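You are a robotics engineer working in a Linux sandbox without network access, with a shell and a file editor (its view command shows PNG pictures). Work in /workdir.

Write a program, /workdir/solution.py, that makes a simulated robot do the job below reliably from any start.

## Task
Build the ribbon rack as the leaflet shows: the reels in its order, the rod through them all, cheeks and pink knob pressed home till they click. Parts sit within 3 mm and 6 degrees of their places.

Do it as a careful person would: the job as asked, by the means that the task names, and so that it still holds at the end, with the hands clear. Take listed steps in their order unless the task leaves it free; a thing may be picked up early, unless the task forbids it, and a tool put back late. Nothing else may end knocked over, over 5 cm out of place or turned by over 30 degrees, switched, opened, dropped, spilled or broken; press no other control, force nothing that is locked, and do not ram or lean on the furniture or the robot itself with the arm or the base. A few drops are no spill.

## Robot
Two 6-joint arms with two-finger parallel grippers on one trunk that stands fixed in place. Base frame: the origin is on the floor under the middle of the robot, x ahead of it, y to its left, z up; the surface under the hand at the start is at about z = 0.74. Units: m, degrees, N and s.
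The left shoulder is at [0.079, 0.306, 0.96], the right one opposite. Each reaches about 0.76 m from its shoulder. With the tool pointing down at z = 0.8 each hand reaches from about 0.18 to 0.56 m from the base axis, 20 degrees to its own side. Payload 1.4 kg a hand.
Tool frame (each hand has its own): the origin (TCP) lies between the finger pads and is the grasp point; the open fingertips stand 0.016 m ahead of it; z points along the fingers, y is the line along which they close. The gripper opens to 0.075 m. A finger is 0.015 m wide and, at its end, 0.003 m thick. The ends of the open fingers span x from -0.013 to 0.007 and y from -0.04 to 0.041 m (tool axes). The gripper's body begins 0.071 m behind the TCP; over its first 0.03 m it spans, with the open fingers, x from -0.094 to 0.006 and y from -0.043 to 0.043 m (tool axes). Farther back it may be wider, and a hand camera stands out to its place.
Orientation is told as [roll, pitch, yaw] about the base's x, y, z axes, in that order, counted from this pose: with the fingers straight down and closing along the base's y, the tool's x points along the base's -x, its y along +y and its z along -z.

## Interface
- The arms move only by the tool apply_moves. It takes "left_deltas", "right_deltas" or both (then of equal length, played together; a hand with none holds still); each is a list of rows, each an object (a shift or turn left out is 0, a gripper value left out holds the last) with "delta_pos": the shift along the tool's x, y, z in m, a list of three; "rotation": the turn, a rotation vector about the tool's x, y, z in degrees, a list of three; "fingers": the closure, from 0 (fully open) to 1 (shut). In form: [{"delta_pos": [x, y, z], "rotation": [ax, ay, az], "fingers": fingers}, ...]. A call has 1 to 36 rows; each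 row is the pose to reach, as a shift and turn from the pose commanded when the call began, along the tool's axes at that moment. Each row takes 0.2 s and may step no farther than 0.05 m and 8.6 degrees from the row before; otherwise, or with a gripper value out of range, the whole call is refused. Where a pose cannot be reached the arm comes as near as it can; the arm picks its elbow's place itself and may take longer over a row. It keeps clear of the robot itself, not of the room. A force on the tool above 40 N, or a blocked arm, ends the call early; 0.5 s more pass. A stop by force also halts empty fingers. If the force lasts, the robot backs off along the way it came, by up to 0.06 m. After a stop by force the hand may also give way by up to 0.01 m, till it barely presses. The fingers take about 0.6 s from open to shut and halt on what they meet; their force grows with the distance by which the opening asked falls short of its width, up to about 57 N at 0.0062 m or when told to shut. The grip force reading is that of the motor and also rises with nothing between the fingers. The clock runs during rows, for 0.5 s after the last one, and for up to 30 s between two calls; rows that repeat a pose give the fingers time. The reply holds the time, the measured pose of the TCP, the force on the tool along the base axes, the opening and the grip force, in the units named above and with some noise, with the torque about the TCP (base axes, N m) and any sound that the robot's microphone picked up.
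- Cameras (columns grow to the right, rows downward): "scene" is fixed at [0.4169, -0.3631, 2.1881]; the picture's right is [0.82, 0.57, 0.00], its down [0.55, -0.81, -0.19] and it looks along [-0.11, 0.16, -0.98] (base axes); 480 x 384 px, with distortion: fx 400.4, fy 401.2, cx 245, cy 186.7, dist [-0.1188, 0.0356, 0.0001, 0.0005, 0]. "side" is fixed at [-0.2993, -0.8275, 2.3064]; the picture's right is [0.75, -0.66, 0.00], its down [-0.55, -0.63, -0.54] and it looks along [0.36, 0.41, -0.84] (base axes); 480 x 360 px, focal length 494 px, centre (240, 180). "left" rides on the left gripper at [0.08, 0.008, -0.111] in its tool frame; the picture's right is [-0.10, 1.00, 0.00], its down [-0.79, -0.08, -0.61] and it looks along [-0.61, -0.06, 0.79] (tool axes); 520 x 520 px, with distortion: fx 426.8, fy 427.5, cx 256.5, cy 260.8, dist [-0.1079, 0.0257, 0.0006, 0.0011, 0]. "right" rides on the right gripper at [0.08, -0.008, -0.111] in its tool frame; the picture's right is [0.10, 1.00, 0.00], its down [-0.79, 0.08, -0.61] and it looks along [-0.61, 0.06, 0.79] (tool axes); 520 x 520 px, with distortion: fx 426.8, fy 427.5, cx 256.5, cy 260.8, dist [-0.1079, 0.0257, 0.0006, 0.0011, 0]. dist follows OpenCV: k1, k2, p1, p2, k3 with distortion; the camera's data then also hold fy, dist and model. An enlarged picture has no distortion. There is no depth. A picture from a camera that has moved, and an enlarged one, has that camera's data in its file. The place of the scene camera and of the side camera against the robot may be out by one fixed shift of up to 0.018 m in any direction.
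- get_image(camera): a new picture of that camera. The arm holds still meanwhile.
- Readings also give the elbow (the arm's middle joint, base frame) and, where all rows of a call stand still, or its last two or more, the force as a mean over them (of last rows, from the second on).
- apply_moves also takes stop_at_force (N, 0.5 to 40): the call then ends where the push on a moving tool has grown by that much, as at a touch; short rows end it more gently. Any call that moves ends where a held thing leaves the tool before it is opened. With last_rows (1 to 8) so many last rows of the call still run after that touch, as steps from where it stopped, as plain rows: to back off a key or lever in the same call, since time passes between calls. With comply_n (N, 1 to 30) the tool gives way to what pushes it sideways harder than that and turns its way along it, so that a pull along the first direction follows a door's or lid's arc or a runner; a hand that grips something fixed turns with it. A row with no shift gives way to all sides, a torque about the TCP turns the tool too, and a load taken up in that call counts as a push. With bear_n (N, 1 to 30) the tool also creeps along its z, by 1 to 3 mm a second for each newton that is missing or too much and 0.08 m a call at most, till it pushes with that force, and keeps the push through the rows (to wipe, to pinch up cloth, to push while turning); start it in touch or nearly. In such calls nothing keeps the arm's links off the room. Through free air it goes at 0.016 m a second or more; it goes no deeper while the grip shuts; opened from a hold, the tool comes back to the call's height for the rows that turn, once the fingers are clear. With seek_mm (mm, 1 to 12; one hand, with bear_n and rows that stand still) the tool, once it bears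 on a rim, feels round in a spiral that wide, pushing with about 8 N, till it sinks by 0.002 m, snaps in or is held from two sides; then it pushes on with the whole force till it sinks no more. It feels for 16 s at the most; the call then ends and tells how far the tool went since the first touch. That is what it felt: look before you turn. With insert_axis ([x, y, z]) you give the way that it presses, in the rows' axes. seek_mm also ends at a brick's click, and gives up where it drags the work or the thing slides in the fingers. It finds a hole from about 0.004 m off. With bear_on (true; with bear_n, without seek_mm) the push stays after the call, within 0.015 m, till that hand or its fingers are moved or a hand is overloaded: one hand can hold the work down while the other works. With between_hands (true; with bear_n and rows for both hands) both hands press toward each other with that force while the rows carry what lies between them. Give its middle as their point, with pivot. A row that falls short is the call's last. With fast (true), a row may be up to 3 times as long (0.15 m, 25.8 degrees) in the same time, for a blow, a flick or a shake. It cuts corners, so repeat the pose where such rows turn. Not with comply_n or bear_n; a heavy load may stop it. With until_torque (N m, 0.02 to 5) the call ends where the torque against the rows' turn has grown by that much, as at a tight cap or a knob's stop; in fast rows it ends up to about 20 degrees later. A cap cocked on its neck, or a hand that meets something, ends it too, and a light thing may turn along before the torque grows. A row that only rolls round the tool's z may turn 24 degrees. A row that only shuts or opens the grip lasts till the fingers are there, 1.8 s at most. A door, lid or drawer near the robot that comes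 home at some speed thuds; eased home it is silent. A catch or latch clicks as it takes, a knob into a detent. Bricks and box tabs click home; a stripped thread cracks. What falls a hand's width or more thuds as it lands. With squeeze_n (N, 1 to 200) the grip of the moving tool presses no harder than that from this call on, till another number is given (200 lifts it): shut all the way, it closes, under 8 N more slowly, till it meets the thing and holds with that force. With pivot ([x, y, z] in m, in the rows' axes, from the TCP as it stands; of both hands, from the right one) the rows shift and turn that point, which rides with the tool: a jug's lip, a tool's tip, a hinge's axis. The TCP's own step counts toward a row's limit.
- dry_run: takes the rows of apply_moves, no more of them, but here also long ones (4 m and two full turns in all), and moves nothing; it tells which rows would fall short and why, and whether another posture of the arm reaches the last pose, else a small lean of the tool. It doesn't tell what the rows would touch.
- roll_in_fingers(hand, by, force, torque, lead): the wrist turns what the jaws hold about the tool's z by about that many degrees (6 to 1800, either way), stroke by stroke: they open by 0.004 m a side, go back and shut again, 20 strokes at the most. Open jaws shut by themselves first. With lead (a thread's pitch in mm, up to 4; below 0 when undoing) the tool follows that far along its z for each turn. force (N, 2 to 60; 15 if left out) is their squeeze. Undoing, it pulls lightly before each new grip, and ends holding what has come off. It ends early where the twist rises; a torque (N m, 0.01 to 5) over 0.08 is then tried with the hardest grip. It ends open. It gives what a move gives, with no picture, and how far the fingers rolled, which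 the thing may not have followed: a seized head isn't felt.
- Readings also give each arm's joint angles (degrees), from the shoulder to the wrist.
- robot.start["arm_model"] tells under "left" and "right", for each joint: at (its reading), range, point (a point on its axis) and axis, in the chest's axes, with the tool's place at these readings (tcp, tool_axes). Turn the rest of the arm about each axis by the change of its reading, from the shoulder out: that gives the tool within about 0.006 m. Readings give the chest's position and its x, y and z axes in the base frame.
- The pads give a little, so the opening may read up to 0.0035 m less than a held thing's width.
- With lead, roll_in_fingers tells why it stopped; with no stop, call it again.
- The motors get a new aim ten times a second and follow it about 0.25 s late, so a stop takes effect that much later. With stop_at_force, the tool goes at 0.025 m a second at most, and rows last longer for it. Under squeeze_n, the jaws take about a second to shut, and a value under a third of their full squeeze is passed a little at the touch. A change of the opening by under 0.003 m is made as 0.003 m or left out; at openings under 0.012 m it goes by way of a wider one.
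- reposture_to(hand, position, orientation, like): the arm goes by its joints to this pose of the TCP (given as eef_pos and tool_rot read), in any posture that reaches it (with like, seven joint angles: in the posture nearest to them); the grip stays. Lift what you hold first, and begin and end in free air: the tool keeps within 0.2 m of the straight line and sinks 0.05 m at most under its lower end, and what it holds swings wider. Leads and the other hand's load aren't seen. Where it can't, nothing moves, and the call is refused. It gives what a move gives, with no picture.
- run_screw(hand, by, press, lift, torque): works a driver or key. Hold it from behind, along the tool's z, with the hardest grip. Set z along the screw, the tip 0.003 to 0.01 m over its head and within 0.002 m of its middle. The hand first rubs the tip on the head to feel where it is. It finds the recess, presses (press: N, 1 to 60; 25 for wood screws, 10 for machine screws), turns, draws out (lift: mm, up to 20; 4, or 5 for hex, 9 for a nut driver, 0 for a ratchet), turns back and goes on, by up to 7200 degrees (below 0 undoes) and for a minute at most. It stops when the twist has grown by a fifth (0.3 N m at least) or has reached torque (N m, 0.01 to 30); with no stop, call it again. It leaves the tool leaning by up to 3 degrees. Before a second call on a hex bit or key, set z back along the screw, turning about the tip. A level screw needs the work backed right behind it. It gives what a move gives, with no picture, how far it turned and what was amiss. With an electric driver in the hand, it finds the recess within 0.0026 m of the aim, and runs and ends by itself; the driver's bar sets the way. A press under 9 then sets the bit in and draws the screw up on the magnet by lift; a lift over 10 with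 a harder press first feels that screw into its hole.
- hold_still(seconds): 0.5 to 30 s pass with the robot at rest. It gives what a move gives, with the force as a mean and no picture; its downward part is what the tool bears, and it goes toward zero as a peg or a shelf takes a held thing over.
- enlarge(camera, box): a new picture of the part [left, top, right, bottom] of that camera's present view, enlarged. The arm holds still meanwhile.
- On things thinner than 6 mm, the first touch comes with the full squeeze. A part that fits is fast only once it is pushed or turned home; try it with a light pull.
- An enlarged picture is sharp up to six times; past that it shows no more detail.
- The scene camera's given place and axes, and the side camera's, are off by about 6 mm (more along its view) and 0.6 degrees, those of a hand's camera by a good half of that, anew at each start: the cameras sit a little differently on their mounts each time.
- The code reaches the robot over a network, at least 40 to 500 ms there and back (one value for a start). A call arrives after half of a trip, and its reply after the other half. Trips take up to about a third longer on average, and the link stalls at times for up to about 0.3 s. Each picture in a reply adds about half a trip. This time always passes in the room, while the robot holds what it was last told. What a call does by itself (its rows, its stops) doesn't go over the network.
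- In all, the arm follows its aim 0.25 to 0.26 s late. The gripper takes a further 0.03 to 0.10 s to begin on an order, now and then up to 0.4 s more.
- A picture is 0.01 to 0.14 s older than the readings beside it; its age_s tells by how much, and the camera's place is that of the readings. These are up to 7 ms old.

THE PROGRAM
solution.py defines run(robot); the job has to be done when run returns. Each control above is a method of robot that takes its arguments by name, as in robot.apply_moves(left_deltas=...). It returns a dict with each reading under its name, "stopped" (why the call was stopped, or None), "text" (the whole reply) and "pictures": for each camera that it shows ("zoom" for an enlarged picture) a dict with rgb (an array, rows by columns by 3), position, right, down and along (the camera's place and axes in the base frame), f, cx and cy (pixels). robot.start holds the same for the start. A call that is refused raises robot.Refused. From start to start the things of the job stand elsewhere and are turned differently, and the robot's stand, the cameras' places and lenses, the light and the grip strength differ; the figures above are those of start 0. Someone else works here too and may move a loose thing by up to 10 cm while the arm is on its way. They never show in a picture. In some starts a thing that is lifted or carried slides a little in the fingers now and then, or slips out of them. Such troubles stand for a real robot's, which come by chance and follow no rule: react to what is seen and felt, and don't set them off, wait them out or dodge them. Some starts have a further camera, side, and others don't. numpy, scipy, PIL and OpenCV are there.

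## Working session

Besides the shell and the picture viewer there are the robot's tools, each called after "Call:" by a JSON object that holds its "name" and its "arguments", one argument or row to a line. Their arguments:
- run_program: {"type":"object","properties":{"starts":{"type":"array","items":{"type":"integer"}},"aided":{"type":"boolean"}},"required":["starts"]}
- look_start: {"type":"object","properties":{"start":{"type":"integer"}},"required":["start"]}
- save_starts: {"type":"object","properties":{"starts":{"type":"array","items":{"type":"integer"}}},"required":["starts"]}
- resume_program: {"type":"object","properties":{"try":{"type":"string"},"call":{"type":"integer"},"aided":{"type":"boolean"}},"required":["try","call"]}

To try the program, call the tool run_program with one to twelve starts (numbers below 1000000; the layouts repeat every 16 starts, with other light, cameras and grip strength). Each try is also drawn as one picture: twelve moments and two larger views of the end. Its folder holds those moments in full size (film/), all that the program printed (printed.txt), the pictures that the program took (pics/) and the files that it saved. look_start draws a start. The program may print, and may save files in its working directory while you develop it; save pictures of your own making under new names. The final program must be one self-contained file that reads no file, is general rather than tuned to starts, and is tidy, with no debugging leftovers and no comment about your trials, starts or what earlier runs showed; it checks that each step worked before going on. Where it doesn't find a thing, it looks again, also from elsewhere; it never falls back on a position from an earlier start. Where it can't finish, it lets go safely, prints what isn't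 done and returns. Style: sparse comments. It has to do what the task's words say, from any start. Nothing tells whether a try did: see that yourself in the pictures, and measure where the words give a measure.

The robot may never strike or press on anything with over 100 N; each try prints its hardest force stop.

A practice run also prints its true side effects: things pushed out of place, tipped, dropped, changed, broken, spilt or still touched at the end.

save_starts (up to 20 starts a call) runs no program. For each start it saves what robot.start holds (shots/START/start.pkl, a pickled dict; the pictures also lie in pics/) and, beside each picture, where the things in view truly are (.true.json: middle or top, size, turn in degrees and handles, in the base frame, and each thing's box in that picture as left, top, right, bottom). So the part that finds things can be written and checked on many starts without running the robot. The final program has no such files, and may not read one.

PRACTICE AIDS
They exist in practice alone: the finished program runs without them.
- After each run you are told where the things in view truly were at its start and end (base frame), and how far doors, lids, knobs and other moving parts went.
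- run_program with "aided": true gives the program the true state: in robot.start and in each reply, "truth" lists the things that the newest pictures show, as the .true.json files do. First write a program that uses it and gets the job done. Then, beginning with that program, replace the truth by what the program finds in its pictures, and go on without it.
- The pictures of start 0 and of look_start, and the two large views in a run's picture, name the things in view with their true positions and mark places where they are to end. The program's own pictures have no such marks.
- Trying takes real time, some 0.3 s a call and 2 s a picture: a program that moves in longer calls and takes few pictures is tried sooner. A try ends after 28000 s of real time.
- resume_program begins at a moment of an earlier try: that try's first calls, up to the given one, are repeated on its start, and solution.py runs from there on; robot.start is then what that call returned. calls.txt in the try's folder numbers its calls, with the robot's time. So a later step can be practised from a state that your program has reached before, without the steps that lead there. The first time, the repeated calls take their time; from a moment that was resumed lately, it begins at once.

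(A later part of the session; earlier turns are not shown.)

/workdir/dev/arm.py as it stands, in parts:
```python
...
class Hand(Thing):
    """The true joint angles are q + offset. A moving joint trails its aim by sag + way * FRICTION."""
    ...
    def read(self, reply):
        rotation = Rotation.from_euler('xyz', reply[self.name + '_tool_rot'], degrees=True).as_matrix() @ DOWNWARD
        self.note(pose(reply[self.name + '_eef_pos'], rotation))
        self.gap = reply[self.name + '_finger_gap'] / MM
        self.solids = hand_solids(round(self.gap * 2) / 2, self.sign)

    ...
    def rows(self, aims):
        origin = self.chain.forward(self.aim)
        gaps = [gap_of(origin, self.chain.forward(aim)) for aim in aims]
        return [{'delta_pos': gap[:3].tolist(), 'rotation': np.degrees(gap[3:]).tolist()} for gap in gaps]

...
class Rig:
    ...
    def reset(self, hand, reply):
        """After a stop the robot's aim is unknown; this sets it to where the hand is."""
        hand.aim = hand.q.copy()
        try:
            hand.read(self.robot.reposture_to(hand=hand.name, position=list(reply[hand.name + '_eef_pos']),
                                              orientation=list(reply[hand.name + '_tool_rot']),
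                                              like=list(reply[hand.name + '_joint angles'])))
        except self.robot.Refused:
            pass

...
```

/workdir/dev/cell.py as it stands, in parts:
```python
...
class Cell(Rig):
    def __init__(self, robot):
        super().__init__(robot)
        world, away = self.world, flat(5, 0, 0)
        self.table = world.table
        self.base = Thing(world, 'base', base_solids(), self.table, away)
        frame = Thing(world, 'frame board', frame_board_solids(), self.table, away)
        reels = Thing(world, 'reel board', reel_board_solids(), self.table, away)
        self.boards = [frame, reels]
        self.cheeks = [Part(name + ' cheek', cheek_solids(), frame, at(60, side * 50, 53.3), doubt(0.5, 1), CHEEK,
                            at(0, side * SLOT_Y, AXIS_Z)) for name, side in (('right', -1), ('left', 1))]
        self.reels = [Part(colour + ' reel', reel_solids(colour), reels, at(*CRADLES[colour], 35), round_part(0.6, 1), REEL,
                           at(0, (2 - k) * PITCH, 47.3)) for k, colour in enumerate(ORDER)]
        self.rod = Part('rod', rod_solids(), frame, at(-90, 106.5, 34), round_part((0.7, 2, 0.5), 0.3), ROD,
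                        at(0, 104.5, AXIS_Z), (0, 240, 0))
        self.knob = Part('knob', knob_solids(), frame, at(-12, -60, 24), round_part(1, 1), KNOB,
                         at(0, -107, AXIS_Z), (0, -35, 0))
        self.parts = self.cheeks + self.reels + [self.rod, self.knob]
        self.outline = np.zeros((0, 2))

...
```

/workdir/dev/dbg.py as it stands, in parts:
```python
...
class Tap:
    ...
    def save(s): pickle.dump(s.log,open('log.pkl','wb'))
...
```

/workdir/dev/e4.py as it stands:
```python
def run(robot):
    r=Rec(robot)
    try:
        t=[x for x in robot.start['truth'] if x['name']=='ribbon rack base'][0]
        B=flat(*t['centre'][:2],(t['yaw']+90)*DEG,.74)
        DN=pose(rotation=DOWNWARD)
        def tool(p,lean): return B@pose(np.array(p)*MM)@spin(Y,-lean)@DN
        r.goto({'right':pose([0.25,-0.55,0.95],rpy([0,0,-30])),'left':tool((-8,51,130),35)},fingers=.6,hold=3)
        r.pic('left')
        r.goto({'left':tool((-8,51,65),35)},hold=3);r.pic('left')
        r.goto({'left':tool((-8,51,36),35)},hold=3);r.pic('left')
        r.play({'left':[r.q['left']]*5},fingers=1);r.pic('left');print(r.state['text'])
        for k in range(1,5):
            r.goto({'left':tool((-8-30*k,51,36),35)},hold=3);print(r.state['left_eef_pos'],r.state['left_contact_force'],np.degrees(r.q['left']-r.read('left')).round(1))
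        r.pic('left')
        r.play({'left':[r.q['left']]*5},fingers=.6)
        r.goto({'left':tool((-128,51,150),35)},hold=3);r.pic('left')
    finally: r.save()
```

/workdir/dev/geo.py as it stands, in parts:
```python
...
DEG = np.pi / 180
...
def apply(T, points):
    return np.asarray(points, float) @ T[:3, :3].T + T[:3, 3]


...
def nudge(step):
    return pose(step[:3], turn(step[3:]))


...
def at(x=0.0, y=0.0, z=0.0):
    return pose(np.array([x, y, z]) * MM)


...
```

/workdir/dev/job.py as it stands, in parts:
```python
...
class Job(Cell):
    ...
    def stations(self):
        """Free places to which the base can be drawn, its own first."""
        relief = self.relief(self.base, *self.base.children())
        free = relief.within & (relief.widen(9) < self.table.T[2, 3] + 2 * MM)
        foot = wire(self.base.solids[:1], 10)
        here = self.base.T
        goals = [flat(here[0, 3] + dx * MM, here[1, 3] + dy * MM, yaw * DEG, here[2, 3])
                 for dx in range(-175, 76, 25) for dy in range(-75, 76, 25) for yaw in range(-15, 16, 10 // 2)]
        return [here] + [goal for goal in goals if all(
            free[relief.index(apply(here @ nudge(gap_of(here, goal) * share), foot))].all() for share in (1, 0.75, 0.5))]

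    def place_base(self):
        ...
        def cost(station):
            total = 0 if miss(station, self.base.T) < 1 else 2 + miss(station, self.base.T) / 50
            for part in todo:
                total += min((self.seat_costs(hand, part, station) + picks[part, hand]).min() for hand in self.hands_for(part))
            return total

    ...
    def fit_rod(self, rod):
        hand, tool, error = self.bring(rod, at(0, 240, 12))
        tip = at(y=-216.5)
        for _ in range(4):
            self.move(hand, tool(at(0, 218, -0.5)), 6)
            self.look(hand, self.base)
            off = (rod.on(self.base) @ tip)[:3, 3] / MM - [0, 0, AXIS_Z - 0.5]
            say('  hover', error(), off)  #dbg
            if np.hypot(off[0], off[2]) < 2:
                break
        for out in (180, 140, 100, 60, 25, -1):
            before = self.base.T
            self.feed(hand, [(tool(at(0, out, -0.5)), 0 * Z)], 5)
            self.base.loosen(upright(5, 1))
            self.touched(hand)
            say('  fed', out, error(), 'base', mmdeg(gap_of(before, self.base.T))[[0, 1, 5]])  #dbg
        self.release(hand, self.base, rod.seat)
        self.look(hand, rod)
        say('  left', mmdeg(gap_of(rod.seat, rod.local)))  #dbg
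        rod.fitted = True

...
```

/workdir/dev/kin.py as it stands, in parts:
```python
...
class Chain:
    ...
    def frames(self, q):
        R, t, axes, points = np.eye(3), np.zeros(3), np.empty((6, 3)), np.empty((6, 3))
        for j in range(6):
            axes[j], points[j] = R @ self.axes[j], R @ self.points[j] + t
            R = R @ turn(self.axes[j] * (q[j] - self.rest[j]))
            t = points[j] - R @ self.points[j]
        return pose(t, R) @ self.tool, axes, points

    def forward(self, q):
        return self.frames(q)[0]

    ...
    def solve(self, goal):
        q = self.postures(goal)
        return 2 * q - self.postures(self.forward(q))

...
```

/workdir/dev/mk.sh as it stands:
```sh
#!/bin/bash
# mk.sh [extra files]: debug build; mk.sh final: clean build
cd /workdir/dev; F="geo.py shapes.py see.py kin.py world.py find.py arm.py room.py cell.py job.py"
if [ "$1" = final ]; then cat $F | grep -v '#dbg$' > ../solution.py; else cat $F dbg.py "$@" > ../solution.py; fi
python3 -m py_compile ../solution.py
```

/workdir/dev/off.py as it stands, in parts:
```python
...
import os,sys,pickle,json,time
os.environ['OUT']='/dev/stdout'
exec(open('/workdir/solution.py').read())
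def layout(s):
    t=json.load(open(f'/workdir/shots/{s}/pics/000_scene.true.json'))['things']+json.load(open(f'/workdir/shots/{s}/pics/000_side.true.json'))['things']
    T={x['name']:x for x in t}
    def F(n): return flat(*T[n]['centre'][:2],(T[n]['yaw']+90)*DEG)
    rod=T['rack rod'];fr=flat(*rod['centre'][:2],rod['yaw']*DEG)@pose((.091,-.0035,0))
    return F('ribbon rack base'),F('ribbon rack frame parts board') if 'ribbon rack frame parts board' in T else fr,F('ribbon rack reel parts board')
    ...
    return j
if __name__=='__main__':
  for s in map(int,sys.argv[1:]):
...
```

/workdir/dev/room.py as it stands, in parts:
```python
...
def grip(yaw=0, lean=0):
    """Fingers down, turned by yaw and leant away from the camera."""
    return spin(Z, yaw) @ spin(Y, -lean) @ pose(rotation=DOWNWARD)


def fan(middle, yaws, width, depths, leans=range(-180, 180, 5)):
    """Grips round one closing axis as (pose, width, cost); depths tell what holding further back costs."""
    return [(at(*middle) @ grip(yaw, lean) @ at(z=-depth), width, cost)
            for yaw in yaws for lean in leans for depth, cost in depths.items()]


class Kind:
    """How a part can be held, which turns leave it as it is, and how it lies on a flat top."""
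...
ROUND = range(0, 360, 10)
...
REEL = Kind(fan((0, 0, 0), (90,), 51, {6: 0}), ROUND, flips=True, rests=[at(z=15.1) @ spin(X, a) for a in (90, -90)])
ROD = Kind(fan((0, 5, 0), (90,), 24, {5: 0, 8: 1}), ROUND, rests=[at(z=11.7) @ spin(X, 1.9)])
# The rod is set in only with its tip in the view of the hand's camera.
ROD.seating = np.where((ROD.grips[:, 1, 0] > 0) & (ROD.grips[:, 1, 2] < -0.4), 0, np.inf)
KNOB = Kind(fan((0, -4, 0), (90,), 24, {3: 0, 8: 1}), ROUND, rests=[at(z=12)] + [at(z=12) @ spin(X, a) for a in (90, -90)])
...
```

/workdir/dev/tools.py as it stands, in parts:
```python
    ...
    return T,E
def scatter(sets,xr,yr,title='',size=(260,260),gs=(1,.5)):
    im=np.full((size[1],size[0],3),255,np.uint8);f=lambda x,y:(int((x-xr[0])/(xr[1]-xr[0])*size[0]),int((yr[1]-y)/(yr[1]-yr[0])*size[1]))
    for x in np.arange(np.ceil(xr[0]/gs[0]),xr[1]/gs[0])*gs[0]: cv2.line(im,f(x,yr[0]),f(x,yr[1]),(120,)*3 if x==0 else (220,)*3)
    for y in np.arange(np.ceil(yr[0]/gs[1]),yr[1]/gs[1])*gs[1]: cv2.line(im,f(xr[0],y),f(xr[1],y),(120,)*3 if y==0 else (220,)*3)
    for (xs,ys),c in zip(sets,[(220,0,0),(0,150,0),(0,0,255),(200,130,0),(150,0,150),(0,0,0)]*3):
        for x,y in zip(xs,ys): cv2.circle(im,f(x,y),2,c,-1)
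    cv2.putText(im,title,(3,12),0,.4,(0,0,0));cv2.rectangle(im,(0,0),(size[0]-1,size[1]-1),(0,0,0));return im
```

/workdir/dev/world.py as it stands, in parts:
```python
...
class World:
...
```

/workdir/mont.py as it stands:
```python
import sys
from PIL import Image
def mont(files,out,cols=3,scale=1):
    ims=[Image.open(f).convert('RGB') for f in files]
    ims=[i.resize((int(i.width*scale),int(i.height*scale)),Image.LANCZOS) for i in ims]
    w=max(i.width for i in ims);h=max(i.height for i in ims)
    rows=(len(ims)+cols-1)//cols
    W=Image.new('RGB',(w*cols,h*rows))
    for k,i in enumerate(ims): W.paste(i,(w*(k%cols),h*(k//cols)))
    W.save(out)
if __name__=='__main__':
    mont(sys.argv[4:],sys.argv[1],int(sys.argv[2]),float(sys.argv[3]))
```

```bash
cd /workdir/dev; python3 - <<'EOF'
s=open('room.py').read()
s=s.replace("ROD = Kind(fan((0, 5, 0), (90,), 24, {5: 0, 8: 1}), ROUND,","ROD = Kind(fan((0, 7, 0), (90,), 24, {5: 0, 8: 1}) + fan((0, -100, 0), (90,), 10, {5: 0, 12: 1}), ROUND,\n          ")
s=s.replace("(ROD.grips[:, 1, 2] < -0.4), 0","(ROD.grips[:, 1, 2] < -0.4) & (ROD.widths > 20), 0")
open('room.py','w').write(s)
s=open('cell.py').read()
s=s.replace("(0, 240, 0))","(0, 228, 0))")
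open('cell.py','w').write(s)
s=open('job.py').read()
s=s.replace("else 2 + miss","else 3 + miss").replace("range(-15, 16, 10 // 2)","range(-6, 19, 6)").replace("at(0, 240, 12)","at(0, 230, 12)")
open('job.py','w').write(s)
EOF
./mk.sh; (python3 off.py 0 1 2 3 4 5 6 7 > o1.txt 2>&1 & python3 off.py 8 9 10 11 12 13 14 15 > o2.txt 2>&1; wait); cat o1.txt o2.txt | sed 's/\[0\] //;s/route //;s/ slope -\?0 / /;s/ None//' | grep -v 'reel 0\.[0-9] .*yaw [891]' | grep -v 'cheek [01]\.[0-9] .* left' | cut -c1-110
```

```text
station3.7 1.1
== start 1
3.0 6.5
== start 2
2.6 4.1
== start 3
3.3 4.8
== start 4
4.2 4.3
== start 5
3.0 4.2
== start 6
2.9 3.1
== start 7
2.6 0.8
 0.5 left yaw -12 lean 25 9.8
red reel 0.6 0.6 right yaw -93 lean 5 51
yellow reel 0.1 0.1 right yaw -93 lean 10 51
green reel 0.0 0.0 right yaw -93 lean 15 51
blue reel 0.0 0.0 right yaw -93 lean 15 51
purple reel 0.0 0.0 right yaw -93 lean 15 51
rod 4.7 4.7 left yaw -102 lean 25 slope -10 24
knob 4.1 4.1 right yaw 78 lean 25 24
station 136 inf 13.8 [439.  73.] -20 [439.  73.] 12
red reel 1.1 1.1 right yaw 89 lean 30 51
rod inf 14.6 left yaw 80 lean 5 24 [336.5 204.5 751.7]
rod 6.4 6.4 left yaw -109 lean 28 24
knob inf 11.0 left yaw 80 lean 10 24 [330.5  93.5 752. ]
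knob 3.1 3.1 right yaw 138 lean 0 24
station 117 22.7 17.1 [564.  40.] -4 [439.  40.] 6
red reel 1.2 1.2 right yaw 91 lean 25 slope -10 51
rod 5.5 5.5 left yaw -84 lean 25 slope -10 24
knob inf 17.7 left yaw -84 lean 40 24 [ 431.  -158.5  760.3]
knob 3.7 3.7 right yaw -18 lean -5 24
station 136 inf 14.1 [509.  20.] -22 [509.  20.] 0
red reel 3.4 3.4 right yaw 87 lean 29 slope -10 51
yellow reel 1.1 1.1 right yaw 87 lean 30 51
rod 4.4 4.4 left yaw -83 lean 25 slope -10 24
knob inf 12.0 left yaw 97 lean 10 24 [410.   15.5 752. ]
knob 4.0 4.0 right yaw 131 lean -5 24
station 188 10.7 10.0 [385.   3.] -4 [385.   3.] 6
rod 4.4 4.4 left yaw -73 lean 25 slope -10 24
knob inf 11.3 left yaw -73 lean 10 24 [266.  77. 752.]
knob 3.4 3.4 right yaw -9 lean 0 24
station 131 10.9 9.4 [470. -57.] -1 [470. -57.] -6
right cheek 2.4 2.4 left yaw 11 lean 45 9.8
rod 1.4 1.4 left yaw -79 lean 25 24
knob inf 11.4 left yaw -79 lean 10 24 [348.5  32.  752. ]
knob 3.7 3.7 right yaw -51 lean 0 24
station 134 15.3 14.2 [473.   3.] 11 [473.   3.] 0
rod inf 14.1 left yaw 86 lean 5 24 [333.5 243.5 760. ]
rod 6.2 6.2 left yaw 64 lean 23 24
knob 6.3 6.3 right yaw 86 lean 50 24
station 119 13.5 13.5 [ 518. -138.] 6 [ 518. -138.] 6
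right cheek 5.4 5.4 right yaw 5 lean 45 9.8
red reel 2.0 2.0 right yaw -89 lean 0 slope 10 51
yellow reel 0.7 0.7 right yaw -89 lean 0 51
blue reel 0.3 0.3 right yaw -89 lean 5 51
purple reel 0.2 0.2 right yaw -89 lean 10 51
rod 1.6 1.6 left yaw -85 lean 30 24
knob 7.2 7.2 right yaw 95 lean 25 slope -10 24
station2.3 4.9
== start 9
2.4 0.9
== start 10
2.5 5.9
== start 11
2.6 4.4
== start 12
2.4 3.4
== start 13
3.2 7.0
== start 14
3.1 3.4
== start 15
1.9 1.8
6 lean 20 9.8
rod 1.5 1.5 left yaw -84 lean 25 24
knob inf 11.5 left yaw -84 lean 10 24 [345.5  17.  752. ]
knob 3.7 3.7 right yaw -29 lean -5 24
station 92 10.8 9.2 [ 421. -127.] -12 [ 421. -127.] 12
right cheek 4.6 4.6 left yaw -92 lean 45 48.0
red reel 1.5 1.5 right yaw -86 lean 5 51
yellow reel 0.5 0.5 right yaw -86 lean 5 51
blue reel 0.0 0.0 right yaw -86 lean 15 51
purple reel 0.0 0.0 right yaw -86 lean 15 51
rod 1.5 1.5 left yaw -92 lean 30 24
knob 7.2 7.2 right yaw 88 lean 25 24
station 118 21.3 18.5 [514. -39.] -14 [389. -14.] 0
rod inf 13.7 left yaw -94 lean 15 10 [392.  132.5 751.7]
rod 5.8 5.8 left yaw -9 lean 28 24
knob inf 15.1 left yaw -94 lean 10 24 [486.5  26.  752. ]
knob 5.9 5.9 right yaw 82 lean 35 24
station 97 11.1 11.1 [514.  24.] 2 [514.  24.] 2
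red reel 3.4 3.4 right yaw 84 lean 30 51
yellow reel 1.4 1.4 right yaw 84 lean 35 51
rod 1.3 1.3 left yaw -72 lean 25 24
knob inf 11.5 left yaw -72 lean 10 24 [396.5  71.  752. ]
knob 3.7 3.7 right yaw -55 lean 0 24
station 93 12.4 10.9 [420.  16.] -6 [420.  16.] 6
rod inf 14.2 left yaw -95 lean 10 10 [264.5 156.5 751.7]
rod 6.2 6.2 left yaw -86 lean 23 24
knob 3.6 3.6 right yaw 85 lean 40 24
station 150 14.2 12.9 [418.  56.] 3 [418.  56.] 18
rod inf 14.1 left yaw -77 lean 15 10 [252.5 204.5 751.7]
rod 6.2 6.2 left yaw -79 lean 23 24
knob inf 10.0 left yaw -77 lean 10 24 [297.5 119.  752. ]
knob 2.2 2.2 right yaw -39 lean 10 24
station 141 12.3 12.3 [470.  22.] 6 [470.  22.] 6
red reel 2.8 2.8 right yaw 95 lean 20 51
yellow reel 1.6 1.6 right yaw 95 lean 15 51
rod 4.7 4.7 left yaw -82 lean 25 slope -10 24
knob inf 10.9 left yaw 98 lean 10 24 [356.  56. 752.]
knob 3.0 3.0 right yaw 147 lean 0 24
station 104 17.8 16.0 [490. -62.] -18 [490. -62.] -6
right cheek 4.1 4.1 left yaw -11 lean 45 9.8
red reel 1.1 1.1 right yaw 88 lean 15 51
rod inf 14.5 left yaw -101 lean 15 10 [362.  134.  751.7]
rod 6.5 6.5 left yaw -98 lean 33 24
knob 7.8 7.8 right yaw 79 lean 44 slope -10 24
```

```bash
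cd /workdir/dev; sed -i "s/os.environ\['OUT'\]='\/dev\/stdout'/os.environ['OUT']='\/dev\/null'/; s/^def layout/_out=sys.stdout\ndef layout/" off.py
cat > o.sh <<'EOF'
#!/bin/bash
# o.sh RUN [start]: short log
for d in /workdir/runs/$1_start${2:-*}; do echo "== $d"; grep -v '  ~' $d/out.txt | sed 's/ \+/ /g;s/\[ /[/g;s/-0\. /0. /g' | cut -c1-${W:-150}; done
EOF
chmod +x o.sh
```

```text
(no output)
```

Call:
{"name": "run_program", "arguments": {
  "starts": [4,8,11,14]
}}

```text
start 4: the program ran to its end; ended at 392 s after 186 calls; force stops 0; side effects: rb rod is still touched; picture: runs/018_start4/film.png
truly, at the start (base frame, m): ribbon rack base middle [0.385, 0.003, 0.759], turned -94.0 degrees; red ribbon reel middle [0.413, -0.391, 0.775], turned 2.0 degrees; yellow ribbon reel middle [0.292, -0.359, 0.775], turned 2.0 degrees; green ribbon reel middle [0.409, -0.241, 0.775], turned 2.0 degrees; blue ribbon reel middle [0.29, -0.279, 0.775], turned 2.0 degrees; purple ribbon reel middle [0.411, -0.316, 0.775], turned 2.0 degrees; rack rod middle [0.297, 0.331, 0.774], turned 17.0 degrees; rack cheek middle [0.427, 0.42, 0.782], turned -73.0 degrees; rack cheek middle [0.457, 0.324, 0.782], turned -73.0 degrees; end knob middle [0.391, 0.293, 0.764], turned 17.0 degrees; ribbon rack reel parts board middle [0.351, -0.317, 0.754], turned -88.0 degrees; ribbon rack frame parts board middle [0.385, 0.354, 0.756], turned -73.0 degrees
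truly, at the end (base frame, m): ribbon rack base middle [0.387, -0.008, 0.759], turned -86.0 degrees; red ribbon reel middle [0.383, 0.059, 0.788], turned -57.0 degrees; yellow ribbon reel middle [0.387, 0.025, 0.789], turned 4.0 degrees; green ribbon reel middle [0.391, -0.009, 0.79], turned -173.0 degrees; blue ribbon reel middle [0.395, -0.042, 0.791], turned -171.0 degrees; purple ribbon reel middle [0.399, -0.077, 0.792], turned -4.0 degrees; rack rod middle [0.387, 0.021, 0.792], turned 3.0 degrees; rack cheek middle [0.38, 0.08, 0.78], turned -85.0 degrees; rack cheek middle [0.393, -0.097, 0.78], turned -86.0 degrees; end knob middle [0.391, 0.293, 0.764], turned 17.0 degrees; ribbon rack frame parts board middle [0.385, 0.354, 0.756], turned -73.0 degrees; ribbon rack reel parts board middle [0.351, -0.318, 0.754], turned -88.0 degrees; leaflet middle [0.72, 0.015, 0.873], turned -93.0 degrees; doll quilt middle [0.591, -0.532, 0.759], its own corners [[0.567, -0.574, 0.741], [0.502, -0.521, 0.741], [0.723, -0.532, 0.741], [0.675, -0.647, 0.741]], 26% lying open

start 8: the program ran to its end; ended at 19 s after 9 calls; force stops 0; side effects: none; picture: runs/018_start8/film.png
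truly, at the start (base frame, m): ribbon rack base middle [0.484, -0.051, 0.759], turned -92.0 degrees; red ribbon reel middle [0.517, -0.417, 0.775], turned -7.0 degrees; yellow ribbon reel middle [0.403, -0.367, 0.775], turned -7.0 degrees; green ribbon reel middle [0.536, -0.269, 0.775], turned -6.0 degrees; blue ribbon reel middle [0.413, -0.288, 0.775], turned -7.0 degrees; purple ribbon reel middle [0.527, -0.343, 0.775], turned -7.0 degrees; rack rod middle [0.401, 0.249, 0.774], turned 6.0 degrees; rack cheek middle [0.546, 0.31, 0.782], turned -84.0 degrees; rack cheek middle [0.556, 0.211, 0.782], turned -84.0 degrees; end knob middle [0.486, 0.194, 0.764], turned 6.0 degrees; ribbon rack frame parts board middle [0.491, 0.254, 0.756], turned -84.0 degrees; ribbon rack reel parts board middle [0.467, -0.335, 0.754], turned -97.0 degrees
truly, at the end (base frame, m): ribbon rack base middle [0.395, -0.05, 0.759], turned -113.0 degrees; red ribbon reel middle [0.517, -0.417, 0.775], turned -7.0 degrees; yellow ribbon reel middle [0.403, -0.367, 0.775], turned -7.0 degrees; green ribbon reel middle [0.536, -0.269, 0.775], turned -6.0 degrees; blue ribbon reel middle [0.413, -0.288, 0.775], turned -7.0 degrees; purple ribbon reel middle [0.527, -0.343, 0.775], turned -7.0 degrees; rack rod middle [0.401, 0.249, 0.774], turned 6.0 degrees; rack cheek middle [0.546, 0.31, 0.782], turned -84.0 degrees; rack cheek middle [0.556, 0.211, 0.782], turned -84.0 degrees; end knob middle [0.486, 0.194, 0.764], turned 6.0 degrees; ribbon rack reel parts board middle [0.467, -0.335, 0.754], turned -97.0 degrees; ribbon rack frame parts board middle [0.491, 0.254, 0.756], turned -84.0 degrees; leaflet middle [0.819, -0.061, 0.873], turned -80.0 degrees

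start 11: the program ran to its end; ended at 88 s after 38 calls; force stops 0; side effects: rb cheek1 is still touched; picture: runs/018_start11/film.png
truly, at the start (base frame, m): ribbon rack base middle [0.514, 0.024, 0.759], turned -88.0 degrees; red ribbon reel middle [0.515, -0.368, 0.775], turned -6.0 degrees; yellow ribbon reel middle [0.399, -0.321, 0.775], turned -6.0 degrees; green ribbon reel middle [0.53, -0.218, 0.775], turned -5.0 degrees; blue ribbon reel middle [0.407, -0.241, 0.775], turned -5.0 degrees; purple ribbon reel middle [0.523, -0.293, 0.775], turned -6.0 degrees; rack rod middle [0.392, 0.306, 0.774], turned 18.0 degrees; rack cheek middle [0.522, 0.396, 0.782], turned -72.0 degrees; rack cheek middle [0.552, 0.301, 0.782], turned -72.0 degrees; end knob middle [0.487, 0.269, 0.764], turned 18.0 degrees; ribbon rack frame parts board middle [0.48, 0.33, 0.756], turned -72.0 degrees; ribbon rack reel parts board middle [0.463, -0.287, 0.754], turned -96.0 degrees
truly, at the end (base frame, m): ribbon rack base middle [0.515, 0.026, 0.759], turned -87.0 degrees; red ribbon reel middle [0.515, -0.368, 0.775], turned -6.0 degrees; yellow ribbon reel middle [0.399, -0.321, 0.775], turned -6.0 degrees; green ribbon reel middle [0.53, -0.218, 0.775], turned -5.0 degrees; blue ribbon reel middle [0.407, -0.241, 0.775], turned -5.0 degrees; purple ribbon reel middle [0.523, -0.293, 0.775], turned -6.0 degrees; rack rod middle [0.392, 0.306, 0.774], turned 18.0 degrees; rack cheek middle [0.522, 0.396, 0.782], turned -72.0 degrees; rack cheek middle [0.52, -0.063, 0.78], turned -88.0 degrees; end knob middle [0.487, 0.269, 0.764], turned 18.0 degrees; ribbon rack reel parts board middle [0.463, -0.287, 0.754], turned -96.0 degrees; leaflet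 middle [0.809, 0.058, 0.873], turned -89.0 degrees; ribbon rack frame parts board middle [0.48, 0.33, 0.756], turned -72.0 degrees

start 14: the program ran to its end; ended at 338 s after 153 calls; force stops 0; side effects: rb blue is still touched; rb purple is still touched; picture: runs/018_start14/film.png
truly, at the start (base frame, m): ribbon rack base middle [0.47, 0.022, 0.759], turned -84.0 degrees; red ribbon reel middle [0.484, -0.377, 0.775], turned 5.0 degrees; yellow ribbon reel middle [0.361, -0.352, 0.775], turned 5.0 degrees; green ribbon reel middle [0.471, -0.227, 0.775], turned 6.0 degrees; blue ribbon reel middle [0.354, -0.273, 0.775], turned 5.0 degrees; purple ribbon reel middle [0.478, -0.302, 0.775], turned 5.0 degrees; rack rod middle [0.352, 0.316, 0.774], turned 8.0 degrees; rack cheek middle [0.495, 0.384, 0.782], turned -82.0 degrees; rack cheek middle [0.509, 0.285, 0.782], turned -82.0 degrees; end knob middle [0.439, 0.265, 0.764], turned 8.0 degrees; ribbon rack frame parts board middle [0.443, 0.326, 0.756], turned -82.0 degrees; ribbon rack reel parts board middle [0.418, -0.307, 0.754], turned -85.0 degrees
truly, at the end (base frame, m): ribbon rack base middle [0.471, 0.022, 0.759], turned -84.0 degrees; red ribbon reel middle [0.464, 0.089, 0.787], turned 6.0 degrees; yellow ribbon reel middle [0.468, 0.055, 0.787], turned 6.0 degrees; green ribbon reel middle [0.471, 0.022, 0.787], turned 6.0 degrees; blue ribbon reel middle [0.474, -0.011, 0.787], turned -174.0 degrees; purple ribbon reel middle [0.518, -0.03, 0.818], turned 19.0 degrees; rack rod middle [0.352, 0.316, 0.774], turned 8.0 degrees; rack cheek middle [0.462, 0.111, 0.78], turned -84.0 degrees; rack cheek middle [0.48, -0.067, 0.78], turned -85.0 degrees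; end knob middle [0.439, 0.265, 0.764], turned 8.0 degrees; leaflet middle [0.774, 0.014, 0.873], turned -101.0 degrees; ribbon rack reel parts board middle [0.417, -0.307, 0.754], turned -85.0 degrees; ribbon rack frame parts board middle [0.443, 0.326, 0.756], turned -82.0 degrees
```

```bash
cd /workdir/dev; ./o.sh 018
```

```text
== /workdir/runs/018_start11
[7] station 94 11.0 11.0 [513.1 30.9] 2 [513.1 30.9] 2
[7] route right cheek 1.6 1.6 left yaw 18 lean 40 slope 0 9.8 None
[13] grasped right cheek 9.5 [1. -0.4 0. 0.4 0.3 0.2]
[14] turned 0.8 0
[18] hover [3.5 0.6 5.3 -0.5 -2.1 0.5]
[20] fed [1.9 -0.1 13.3 0.9 -2.9 -0.2]
[23] hover [2.8 0.1 2.6 -0.6 -4. 0.2]
[25] fed [1.2 0.3 11.2 0. -1.6 -0.7]
[28] hover [0.7 -2.4 2.9 -0.3 0. 0.1]
[30] fed [0.3 -0.3 11.2 0.8 -2.5 -0.8]
[33] hover [-1.2 -0.7 -1.3 0. 0.8 -0.3]
[34] ! ['heard: snap']
[35] fed [-0.4 0.2 1. 0.1 0.2 -0.6]
[37] ! ['stops so far: 1', 'stopped in row 5 (left hand): the arm was blocked; the commanded pose is now the measured one']
[38] ! ['stops so far: 1']
[38] Traceback (most recent call last):
 File "solution.py", line 1412, in run
 Job(robot).build()
 File "solution.py", line 1403, in build
 self.fit_cheek(cheek)
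 File "solution.py", line 1308, in fit_cheek
 self.play({hand: np.linspace(hand.aim, aim + hand.give(-force * Z), 5)[1:]})
 File "solution.py", line 783, in play
 raise Setback(reply['stopped'] or 'a pose was out of reach')
<run_path>.Setback: stopped in row 5 (left hand): the arm was blocked; the commanded pose is now the measured one

== /workdir/runs/018_start14
[7] station 141 12.5 12.5 [483.4 17.8] 6 [483.4 17.8] 6
[7] route right cheek 1.5 1.5 left yaw 8 lean 40 slope 1 9.8 None
[13] grasped right cheek 9.5 [0.2 0.8 -0.5 -0.2 0. -0.2]
[14] turned 0.7 0
[18] hover [-0.8 0.8 3.3 -0.1 0.4 0.2]
[20] fed [0.6 0.5 1.9 0.1 0.2 -0.4]
[21] ! ['heard: snap']
[25] pressed 15 1 [-0.6 0.4 1.1 0.5 0.3 -1. ]
[25] route left cheek 0.0 0.0 left yaw 8 lean 16 slope 0 9.8 None
[31] grasped left cheek 9.5 [-0.8 0. -1.6 0.1 -0.2 0.1]
[32] turned 0.0 0
[36] hover [-1. -1.1 -0.1 0.3 0.4 0. ]
[38] fed [0.3 -0.2 1.2 0.3 -0.6 0. ]
[39] ! ['heard: snap']
[43] pressed 15 1 [0.2 -0.1 0.1 0.3 -0.1 0.7]
[43] route red reel 2.6 2.6 right yaw 95 lean 20 slope -0 51 None
[50] grasped red reel 50.8 [0. 0.3 -0.7 0.2 0.1 -0.2]
[51] turned 0.7 35
[55] hover [-0.7 -2.2 -2.6 -0.2 0.1 0. ]
[57] fed [-0.2 0.4 1.2 1.2 -0.1 0.2]
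[61] left [-0.1 0. 1.4 0.2 0. 0.2]
[61] route yellow reel 1.7 1.7 right yaw 94 lean 16 slope 0 51 None
[67] grasped yellow reel 51.0 [0. -0.7 0.3 0.4 -0.1 0.1]
[68] turned 0.6 35
[72] hover [0.9 -1.2 3.4 0.4 -0.2 -0.2]
[74] fed [0.8 0.3 1.7 1. 0. 0. ]
[78] left [-0.1 0.1 1.2 0.3 0. 0.2]
[78] route green reel 0.3 0.3 right yaw 94 lean 26 slope -0 51 None
[84] grasped green reel 50.8 [-1.8 -0.5 -0.5 0.5 -0.2 -0.5]
[85] turned 0.1 0
[89] hover [0.4 -0.2 3.9 -0.2 -0.5 0.1]
[91] fed [0.5 0.4 0.9 0.9 0.2 -0.4]
[95] left [0. 0.2 0.7 0.4 0. 0. ]
[95] route blue reel 0.1 0.1 right yaw 95 lean 21 slope 0 51 None
[101] grasped blue reel 51.0 [0.3 0.1 0.5 0.2 0. -0.1]
[102] turned 0.0 0
[106] hover [0.5 -0.5 4. -0.1 -0.4 -0.3]
[108] fed [2.6 -2. 18.9 0.8 -0.8 -0.7]
[111] hover [-5.1 2. -9.8 -0.2 1.1 0.3]
[113] fed [1.7 -0.2 4.7 1.1 -0.3 -0.5]
[117] left [0.2 0.1 1. 0.4 0. 0.1]
[117] route purple reel 0.0 0.0 right yaw 95 lean 16 slope -0 51 None
[125] grasped purple reel 51.0 [-1.4 -0.5 -2.6 0.1 0. 0.3]
[126] turned 0.0 0
[130] hover [-2.8 2.2 27.8 0.4 -1.1 -0.5]
[132] fed [-1.9 3.4 52.2 1.7 -1.4 -1.1]
[135] hover [0.5 2.6 27.4 1.7 -1.9 -0.3]
[137] fed [3.6 5.2 51.4 1.9 -2.7 -0.4]
[140] hover [6.2 4.4 26.3 1.5 -2.6 -0.3]
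[142] fed [8.6 6.7 50.6 2.2 -3.9 -0.2]
[145] hover [9.6 5.7 25.8 1.8 -3. -0.3]
[147] fed [13.9 7.7 49.9 2.8 -5. -0.4]
[150] hover [17.1 6.9 24.6 2.4 -4.7 -0.4]
[152] fed [40.6 10.6 32.7 3.1 -10.3 -0.7]
[153] Traceback (most recent call last):
 File "solution.py", line 1453, in run
 try: _run(robot)
 File "solution.py", line 1412, in run
 Job(robot).build()
 File "solution.py", line 1405, in build
 self.fit_reel(reel)
 File "solution.py", line 1342, in fit_reel
 raise Setback(f'the {reel.name} does not enter its bay')
<run_path>.Setback: the purple reel does not enter its bay

== /workdir/runs/018_start4
[7] station 187 10.5 9.8 [375.4 -2.4] -4 [375.4 -2.4] 6
[7] handle left 4.0 yaw -4 lean 15 slope 0
[13] grasped base 3.0 [1.6 -0.6 -0.5 0.1 0. 0.2]
[18] drawn [-0.6 1.6 0. 0. 0. -1.7]
[18] route right cheek 0.4 0.4 left yaw 17 lean 25 slope 0 9.8 None
[24] grasped right cheek 9.6 [-0.2 0.8 -1.3 0. 0. 0.1]
[25] turned 0.2 0
[29] hover [1.5 -2.1 3.5 0.1 0.6 -0.1]
[31] fed [-0.1 0.8 2.1 0. -0.6 0.3]
[32] ! ['heard: snap']
[36] pressed 15 1 [-0.3 0.1 0.3 -0.5 -0.3 -1.2]
[36] route left cheek 0.0 0.0 left yaw 17 lean 16 slope 1 9.8 None
[42] grasped left cheek 9.6 [-0.5 -0.3 -1.9 0.1 -0.4 0. ]
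[43] turned 0.0 0
[47] hover [-2.9 0.9 1.6 0.2 -1.7 -0.4]
[49] fed [0.9 -0.2 1.9 -0.2 -0.2 0. ]
[52] ! ['heard: snap']
[56] pressed 27 1 [0.1 0. 0. 0.4 -0.2 1.2]
[56] route red reel 0.7 0.7 right yaw 91 lean 10 slope -0 51 None
[63] grasped red reel 51.1 [-0.1 0.5 -0.5 0. 0. -0.3]
[64] turned 0.5 35
[68] hover [-0.9 0.8 2.3 -0.7 0.1 0. ]
[70] fed [0.2 1.4 0.8 0.5 0. -0.4]
[74] left [-0.1 0.9 1.4 0.2 0. 0. ]
[74] route yellow reel 0.2 0.2 right yaw 91 lean 11 slope -0 51 None
[82] grasped yellow reel 51.1 [0.7 1.3 0.2 -0.1 0. 0.6]
[83] turned 0.1 0
[87] hover [9.4 7.1 21.9 2.3 -2.1 -0.3]
[89] fed [9.3 3. 48.6 1.2 -3.5 0.1]
[92] hover [-8.4 -12. -8.7 -3.2 2.1 -0.2]
[94] fed [2.2 1.2 0.7 0.2 0.2 -0.5]
[98] left [0.2 0.5 1.2 0.2 0. 0. ]
[98] route green reel 0.0 0.0 right yaw 91 lean 15 slope -0 51 None
[106] grasped green reel 51.1 [1.8 4.2 2.3 -0.6 0.1 0.2]
[107] turned 0.0 0
[111] hover [1.4 0. 1.1 -0.2 -0.2 -0.1]
[113] fed [2.1 -2.3 18.2 -0.1 0.6 -1.2]
[116] hover [-2.3 -0.9 -6.9 -0.7 0.9 0.2]
[118] fed [1.7 0.9 2. 0.6 0.1 -0.4]
[122] left [0.3 0.5 0.9 0.4 0. 0.1]
[122] route blue reel 0.0 0.0 right yaw 91 lean 16 slope -0 51 None
[129] grasped blue reel 51.1 [-1.1 -0.2 -1.8 0.5 -0.1 -0.1]
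[130] turned 0.0 0
[134] hover [-0.2 -0.7 -0.6 -0.8 0.3 -0.1]
[136] fed [0.8 -1.4 18.3 -0.9 0.3 -1. ]
[139] hover [-1.8 -2.7 -6.4 -0.7 0.8 -0.1]
[141] fed [2. 0.9 2.2 0.4 0.4 -0.1]
[145] left [0.2 0.9 0.9 0.4 0. 0.1]
[145] route purple reel 0.0 0.0 right yaw 92 lean 15 slope -0 51 None
[151] grasped purple reel 51.1 [0.5 -0.6 -1.1 0. 0. -0.2]
[152] turned 0.0 0
[156] hover [2.2 -2.5 1.8 1.5 0.1 -0.5]
[158] fed [0.2 -0.5 1.1 -0.7 0.4 -0.4]
[162] left [0.3 -0.3 0.8 0.8 0. -0.2]
[162] route rod 3.1 3.1 left yaw -73 lean 25 slope -10 24 None
[169] grasped rod 22.6 [-1. -0.1 -0.1 0.1 0. 0. ]
[170] turned 4.1 35
[174] hover [0.6 217.3 -0.7 0. 0.1 0.1] [1. 105.3 -0.2]
[176] fed 180 [-2.6 173.8 -4.1 -0.9 0.8 0.5] base [-1.4 5.2 -0.3]
[178] fed 140 [-1.4 144.5 -0.6 0.1 0.1 0.1] base [1.2 -2.3 0. ]
[180] fed 100 [-2.4 107.6 -2.8 5.7 0.3 1.2] base [0.2 -7.4 -0.4]
[182] fed 60 [3.1 72.9 -5. 7. 0.6 -2.1] base [3.1 0.3 2.6]
[184] fed 25 [-2. 39.9 -3.5 4.9 -0.2 1.4] base [0.5 0.8 -1.2]
[186] Traceback (most recent call last):
 File "solution.py", line 1406, in build
 self.fit_rod(self.rod)
 File "solution.py", line 1362, in fit_rod
 self.touched(hand)
 File "solution.py", line 1274, in touched
 self.look(hand, self.base)
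 File "solution.py", line 1008, in look
 raise Setback(f'the {hand.held.name} does not sit in the fingers')
<run_path>.Setback: the rod does not sit in the fingers

== /workdir/runs/018_start8
[7] station 73 9.9 9.2 [476.2 -48.4] -2 [476.2 -48.4] -6
[7] handle right 4.0 yaw -2 lean 15 slope 0
[9] Traceback (most recent call last):
 File "solution.py", line 1230, in place_base
 self.draw_base(goal)
 File "solution.py", line 1242, in draw_base
 self.grasp(hand, self.base, handles.grips[k], handles.widths[k])
 File "solution.py", line 1129, in grasp
 self.look(hand, thing)
 File "solution.py", line 1002, in look
 raise Setback(f'the {thing.name} is not where it was')
<run_path>.Setback: the base is not where it was
```

```bash
cd /workdir; python3 mont.py pics/m.png 4 0.7 $(ls runs/018_start8/film/*.png | sed -n '1p;5p;7p;8p;9p;10p;11p;12p'); ls runs/018_start8/film; cat runs/018_start8/calls.txt | tr '\n' ';'
```

```text
00_0s.png
01_0s.png
02_5s.png
03_5s.png
04_5s.png
05_5s.png
06_11s.png
07_11s.png
08_19s.png
09_19s.png
10_19s.png
11_19s.png
1 5.4 s apply_moves;2 5.5 s get_image;3 7.0 s enlarge;4 8.8 s enlarge;5 10.9 s enlarge;6 11.4 s get_image;7 11.8 s get_image;8 19.1 s apply_moves;9 19.2 s get_image;
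```

View /workdir/pics/m.png

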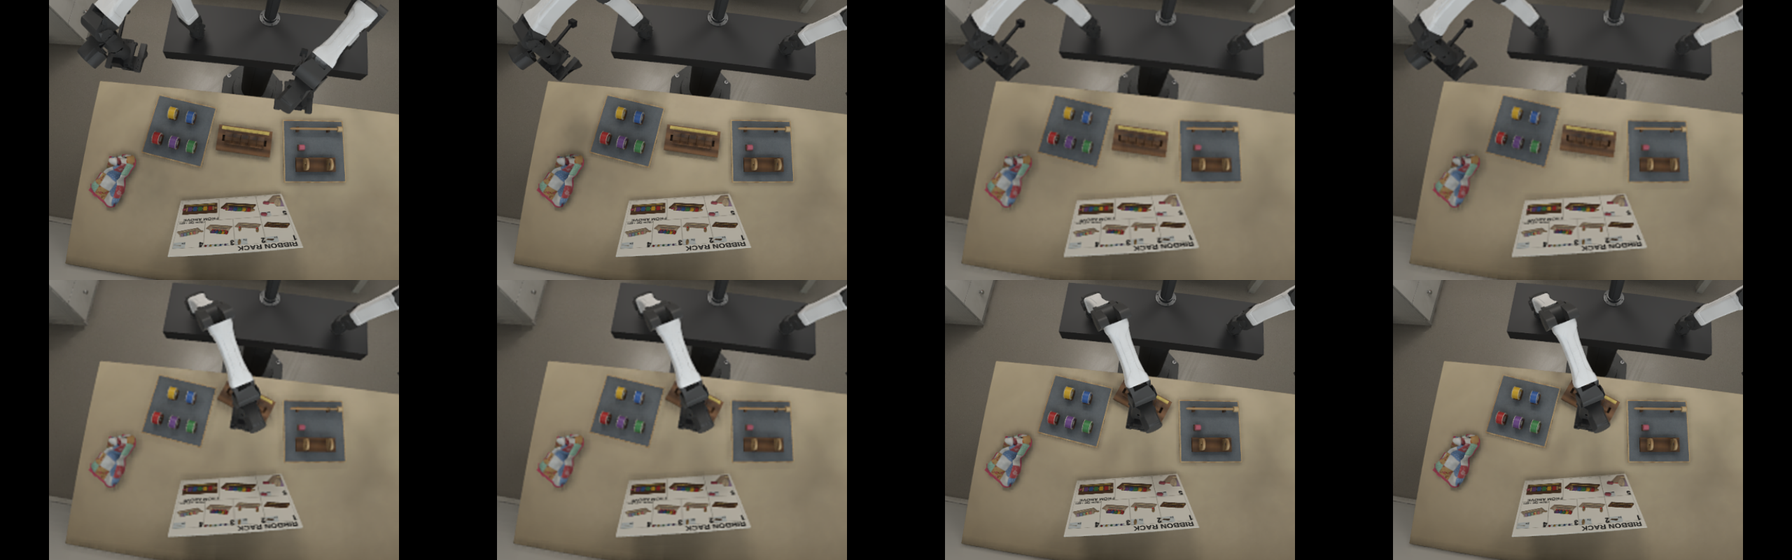

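```bash
cd /workdir/dev; cat > fr.py <<'EOF'
from off import *
import glob
from PIL import Image
exec(open('tools.py').read().split('def scatter')[1].join(['def scatter','']))
def replay(path):
    L=pickle.load(open(path,'rb'));st=L[0][2];out=[]
    for side in ('left','right'):
        h=Hand(World(),side,st);aim=h.q.copy();gap=75
        for i,(n,k,r) in enumerate(L[1:],1):
            if n=='reposture_to' and k['hand']==side: aim=h.q.copy();h.read(r)
            if n!='apply_moves': continue
            q0=h.q.copy();h.read(r)
            if side+'_deltas' not in k: continue
            O=h.chain.forward(aim);A=np.array([aim]+[h.chain.solve(O@nudge(np.r_[w['delta_pos'],np.radians(w['rotation'])])) for w in k[side+'_deltas']])
            aim=A[-1]
            if r['stopped']: continue
            out.append(dict(side=side,i=i,A=A,q0=q0,q=h.q.copy(),T=h.T,gap=h.gap,chain=h.chain,F=np.array(r[side+'_contact_force'])))
    return out
def gravity(ch,q):
    T,ax,p=ch.frames(q);W=apply(T,ch.wrist);g=apply(T,[-.03,0,-.1])
    m=[(1.3,(p[1]+p[2])/2,1),(1.0,(p[2]+p[3])/2,2),(.4,p[3],2),(.4,W,3),(.9,g,5)]
    return np.array([sum(w*9.8*np.cross(c-p[j],-Z)@ax[j] for w,c,last in m if j<=last) for j in range(6)])
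if __name__=='__main__':
    ims=[]
    for f in sys.argv[1:]:
        D=replay(f)
        for side in ('left','right'):
            row=[]
            for j in range(6):
                sets=[[],[],[],[]]
                for d in D:
                    A=d['A']
                    if d['side']!=side or len(A)<7 or np.abs(A[-1]-A[-4]).max()>1e-4: continue
                    v=(A[-4,j]-A[-7,j])/3/DEG
                    if abs(v)<.05 or abs(d['q'][j]-d['q0'][j])<1*DEG: continue
                    if np.abs(np.diff(A[:,j]))[-7:].max()>abs(v)*DEG*2: continue
                    sets[int(v>0)+2*int(abs(v)>.6)].append((gravity(d['chain'],d['q'])[j],(A[-1,j]-d['q'][j])/DEG))
                row.append(scatter([np.array(s).T if s else [[],[]] for s in sets],[(-1,1),(0,14),(0,10),(-2,4),(-2,2),(-1,1)][j],(-3,3),f'{f[-14:-8]} {side} J{j+1}',size=(230,200),gs=(2,1)))
            ims.append(np.hstack(row))
    Image.fromarray(np.vstack(ims)).save('../pics/m.png')
EOF
python3 fr.py ../runs/018_start4/log.pkl ../runs/018_start14/log.pkl
```

```text
(no output)
```

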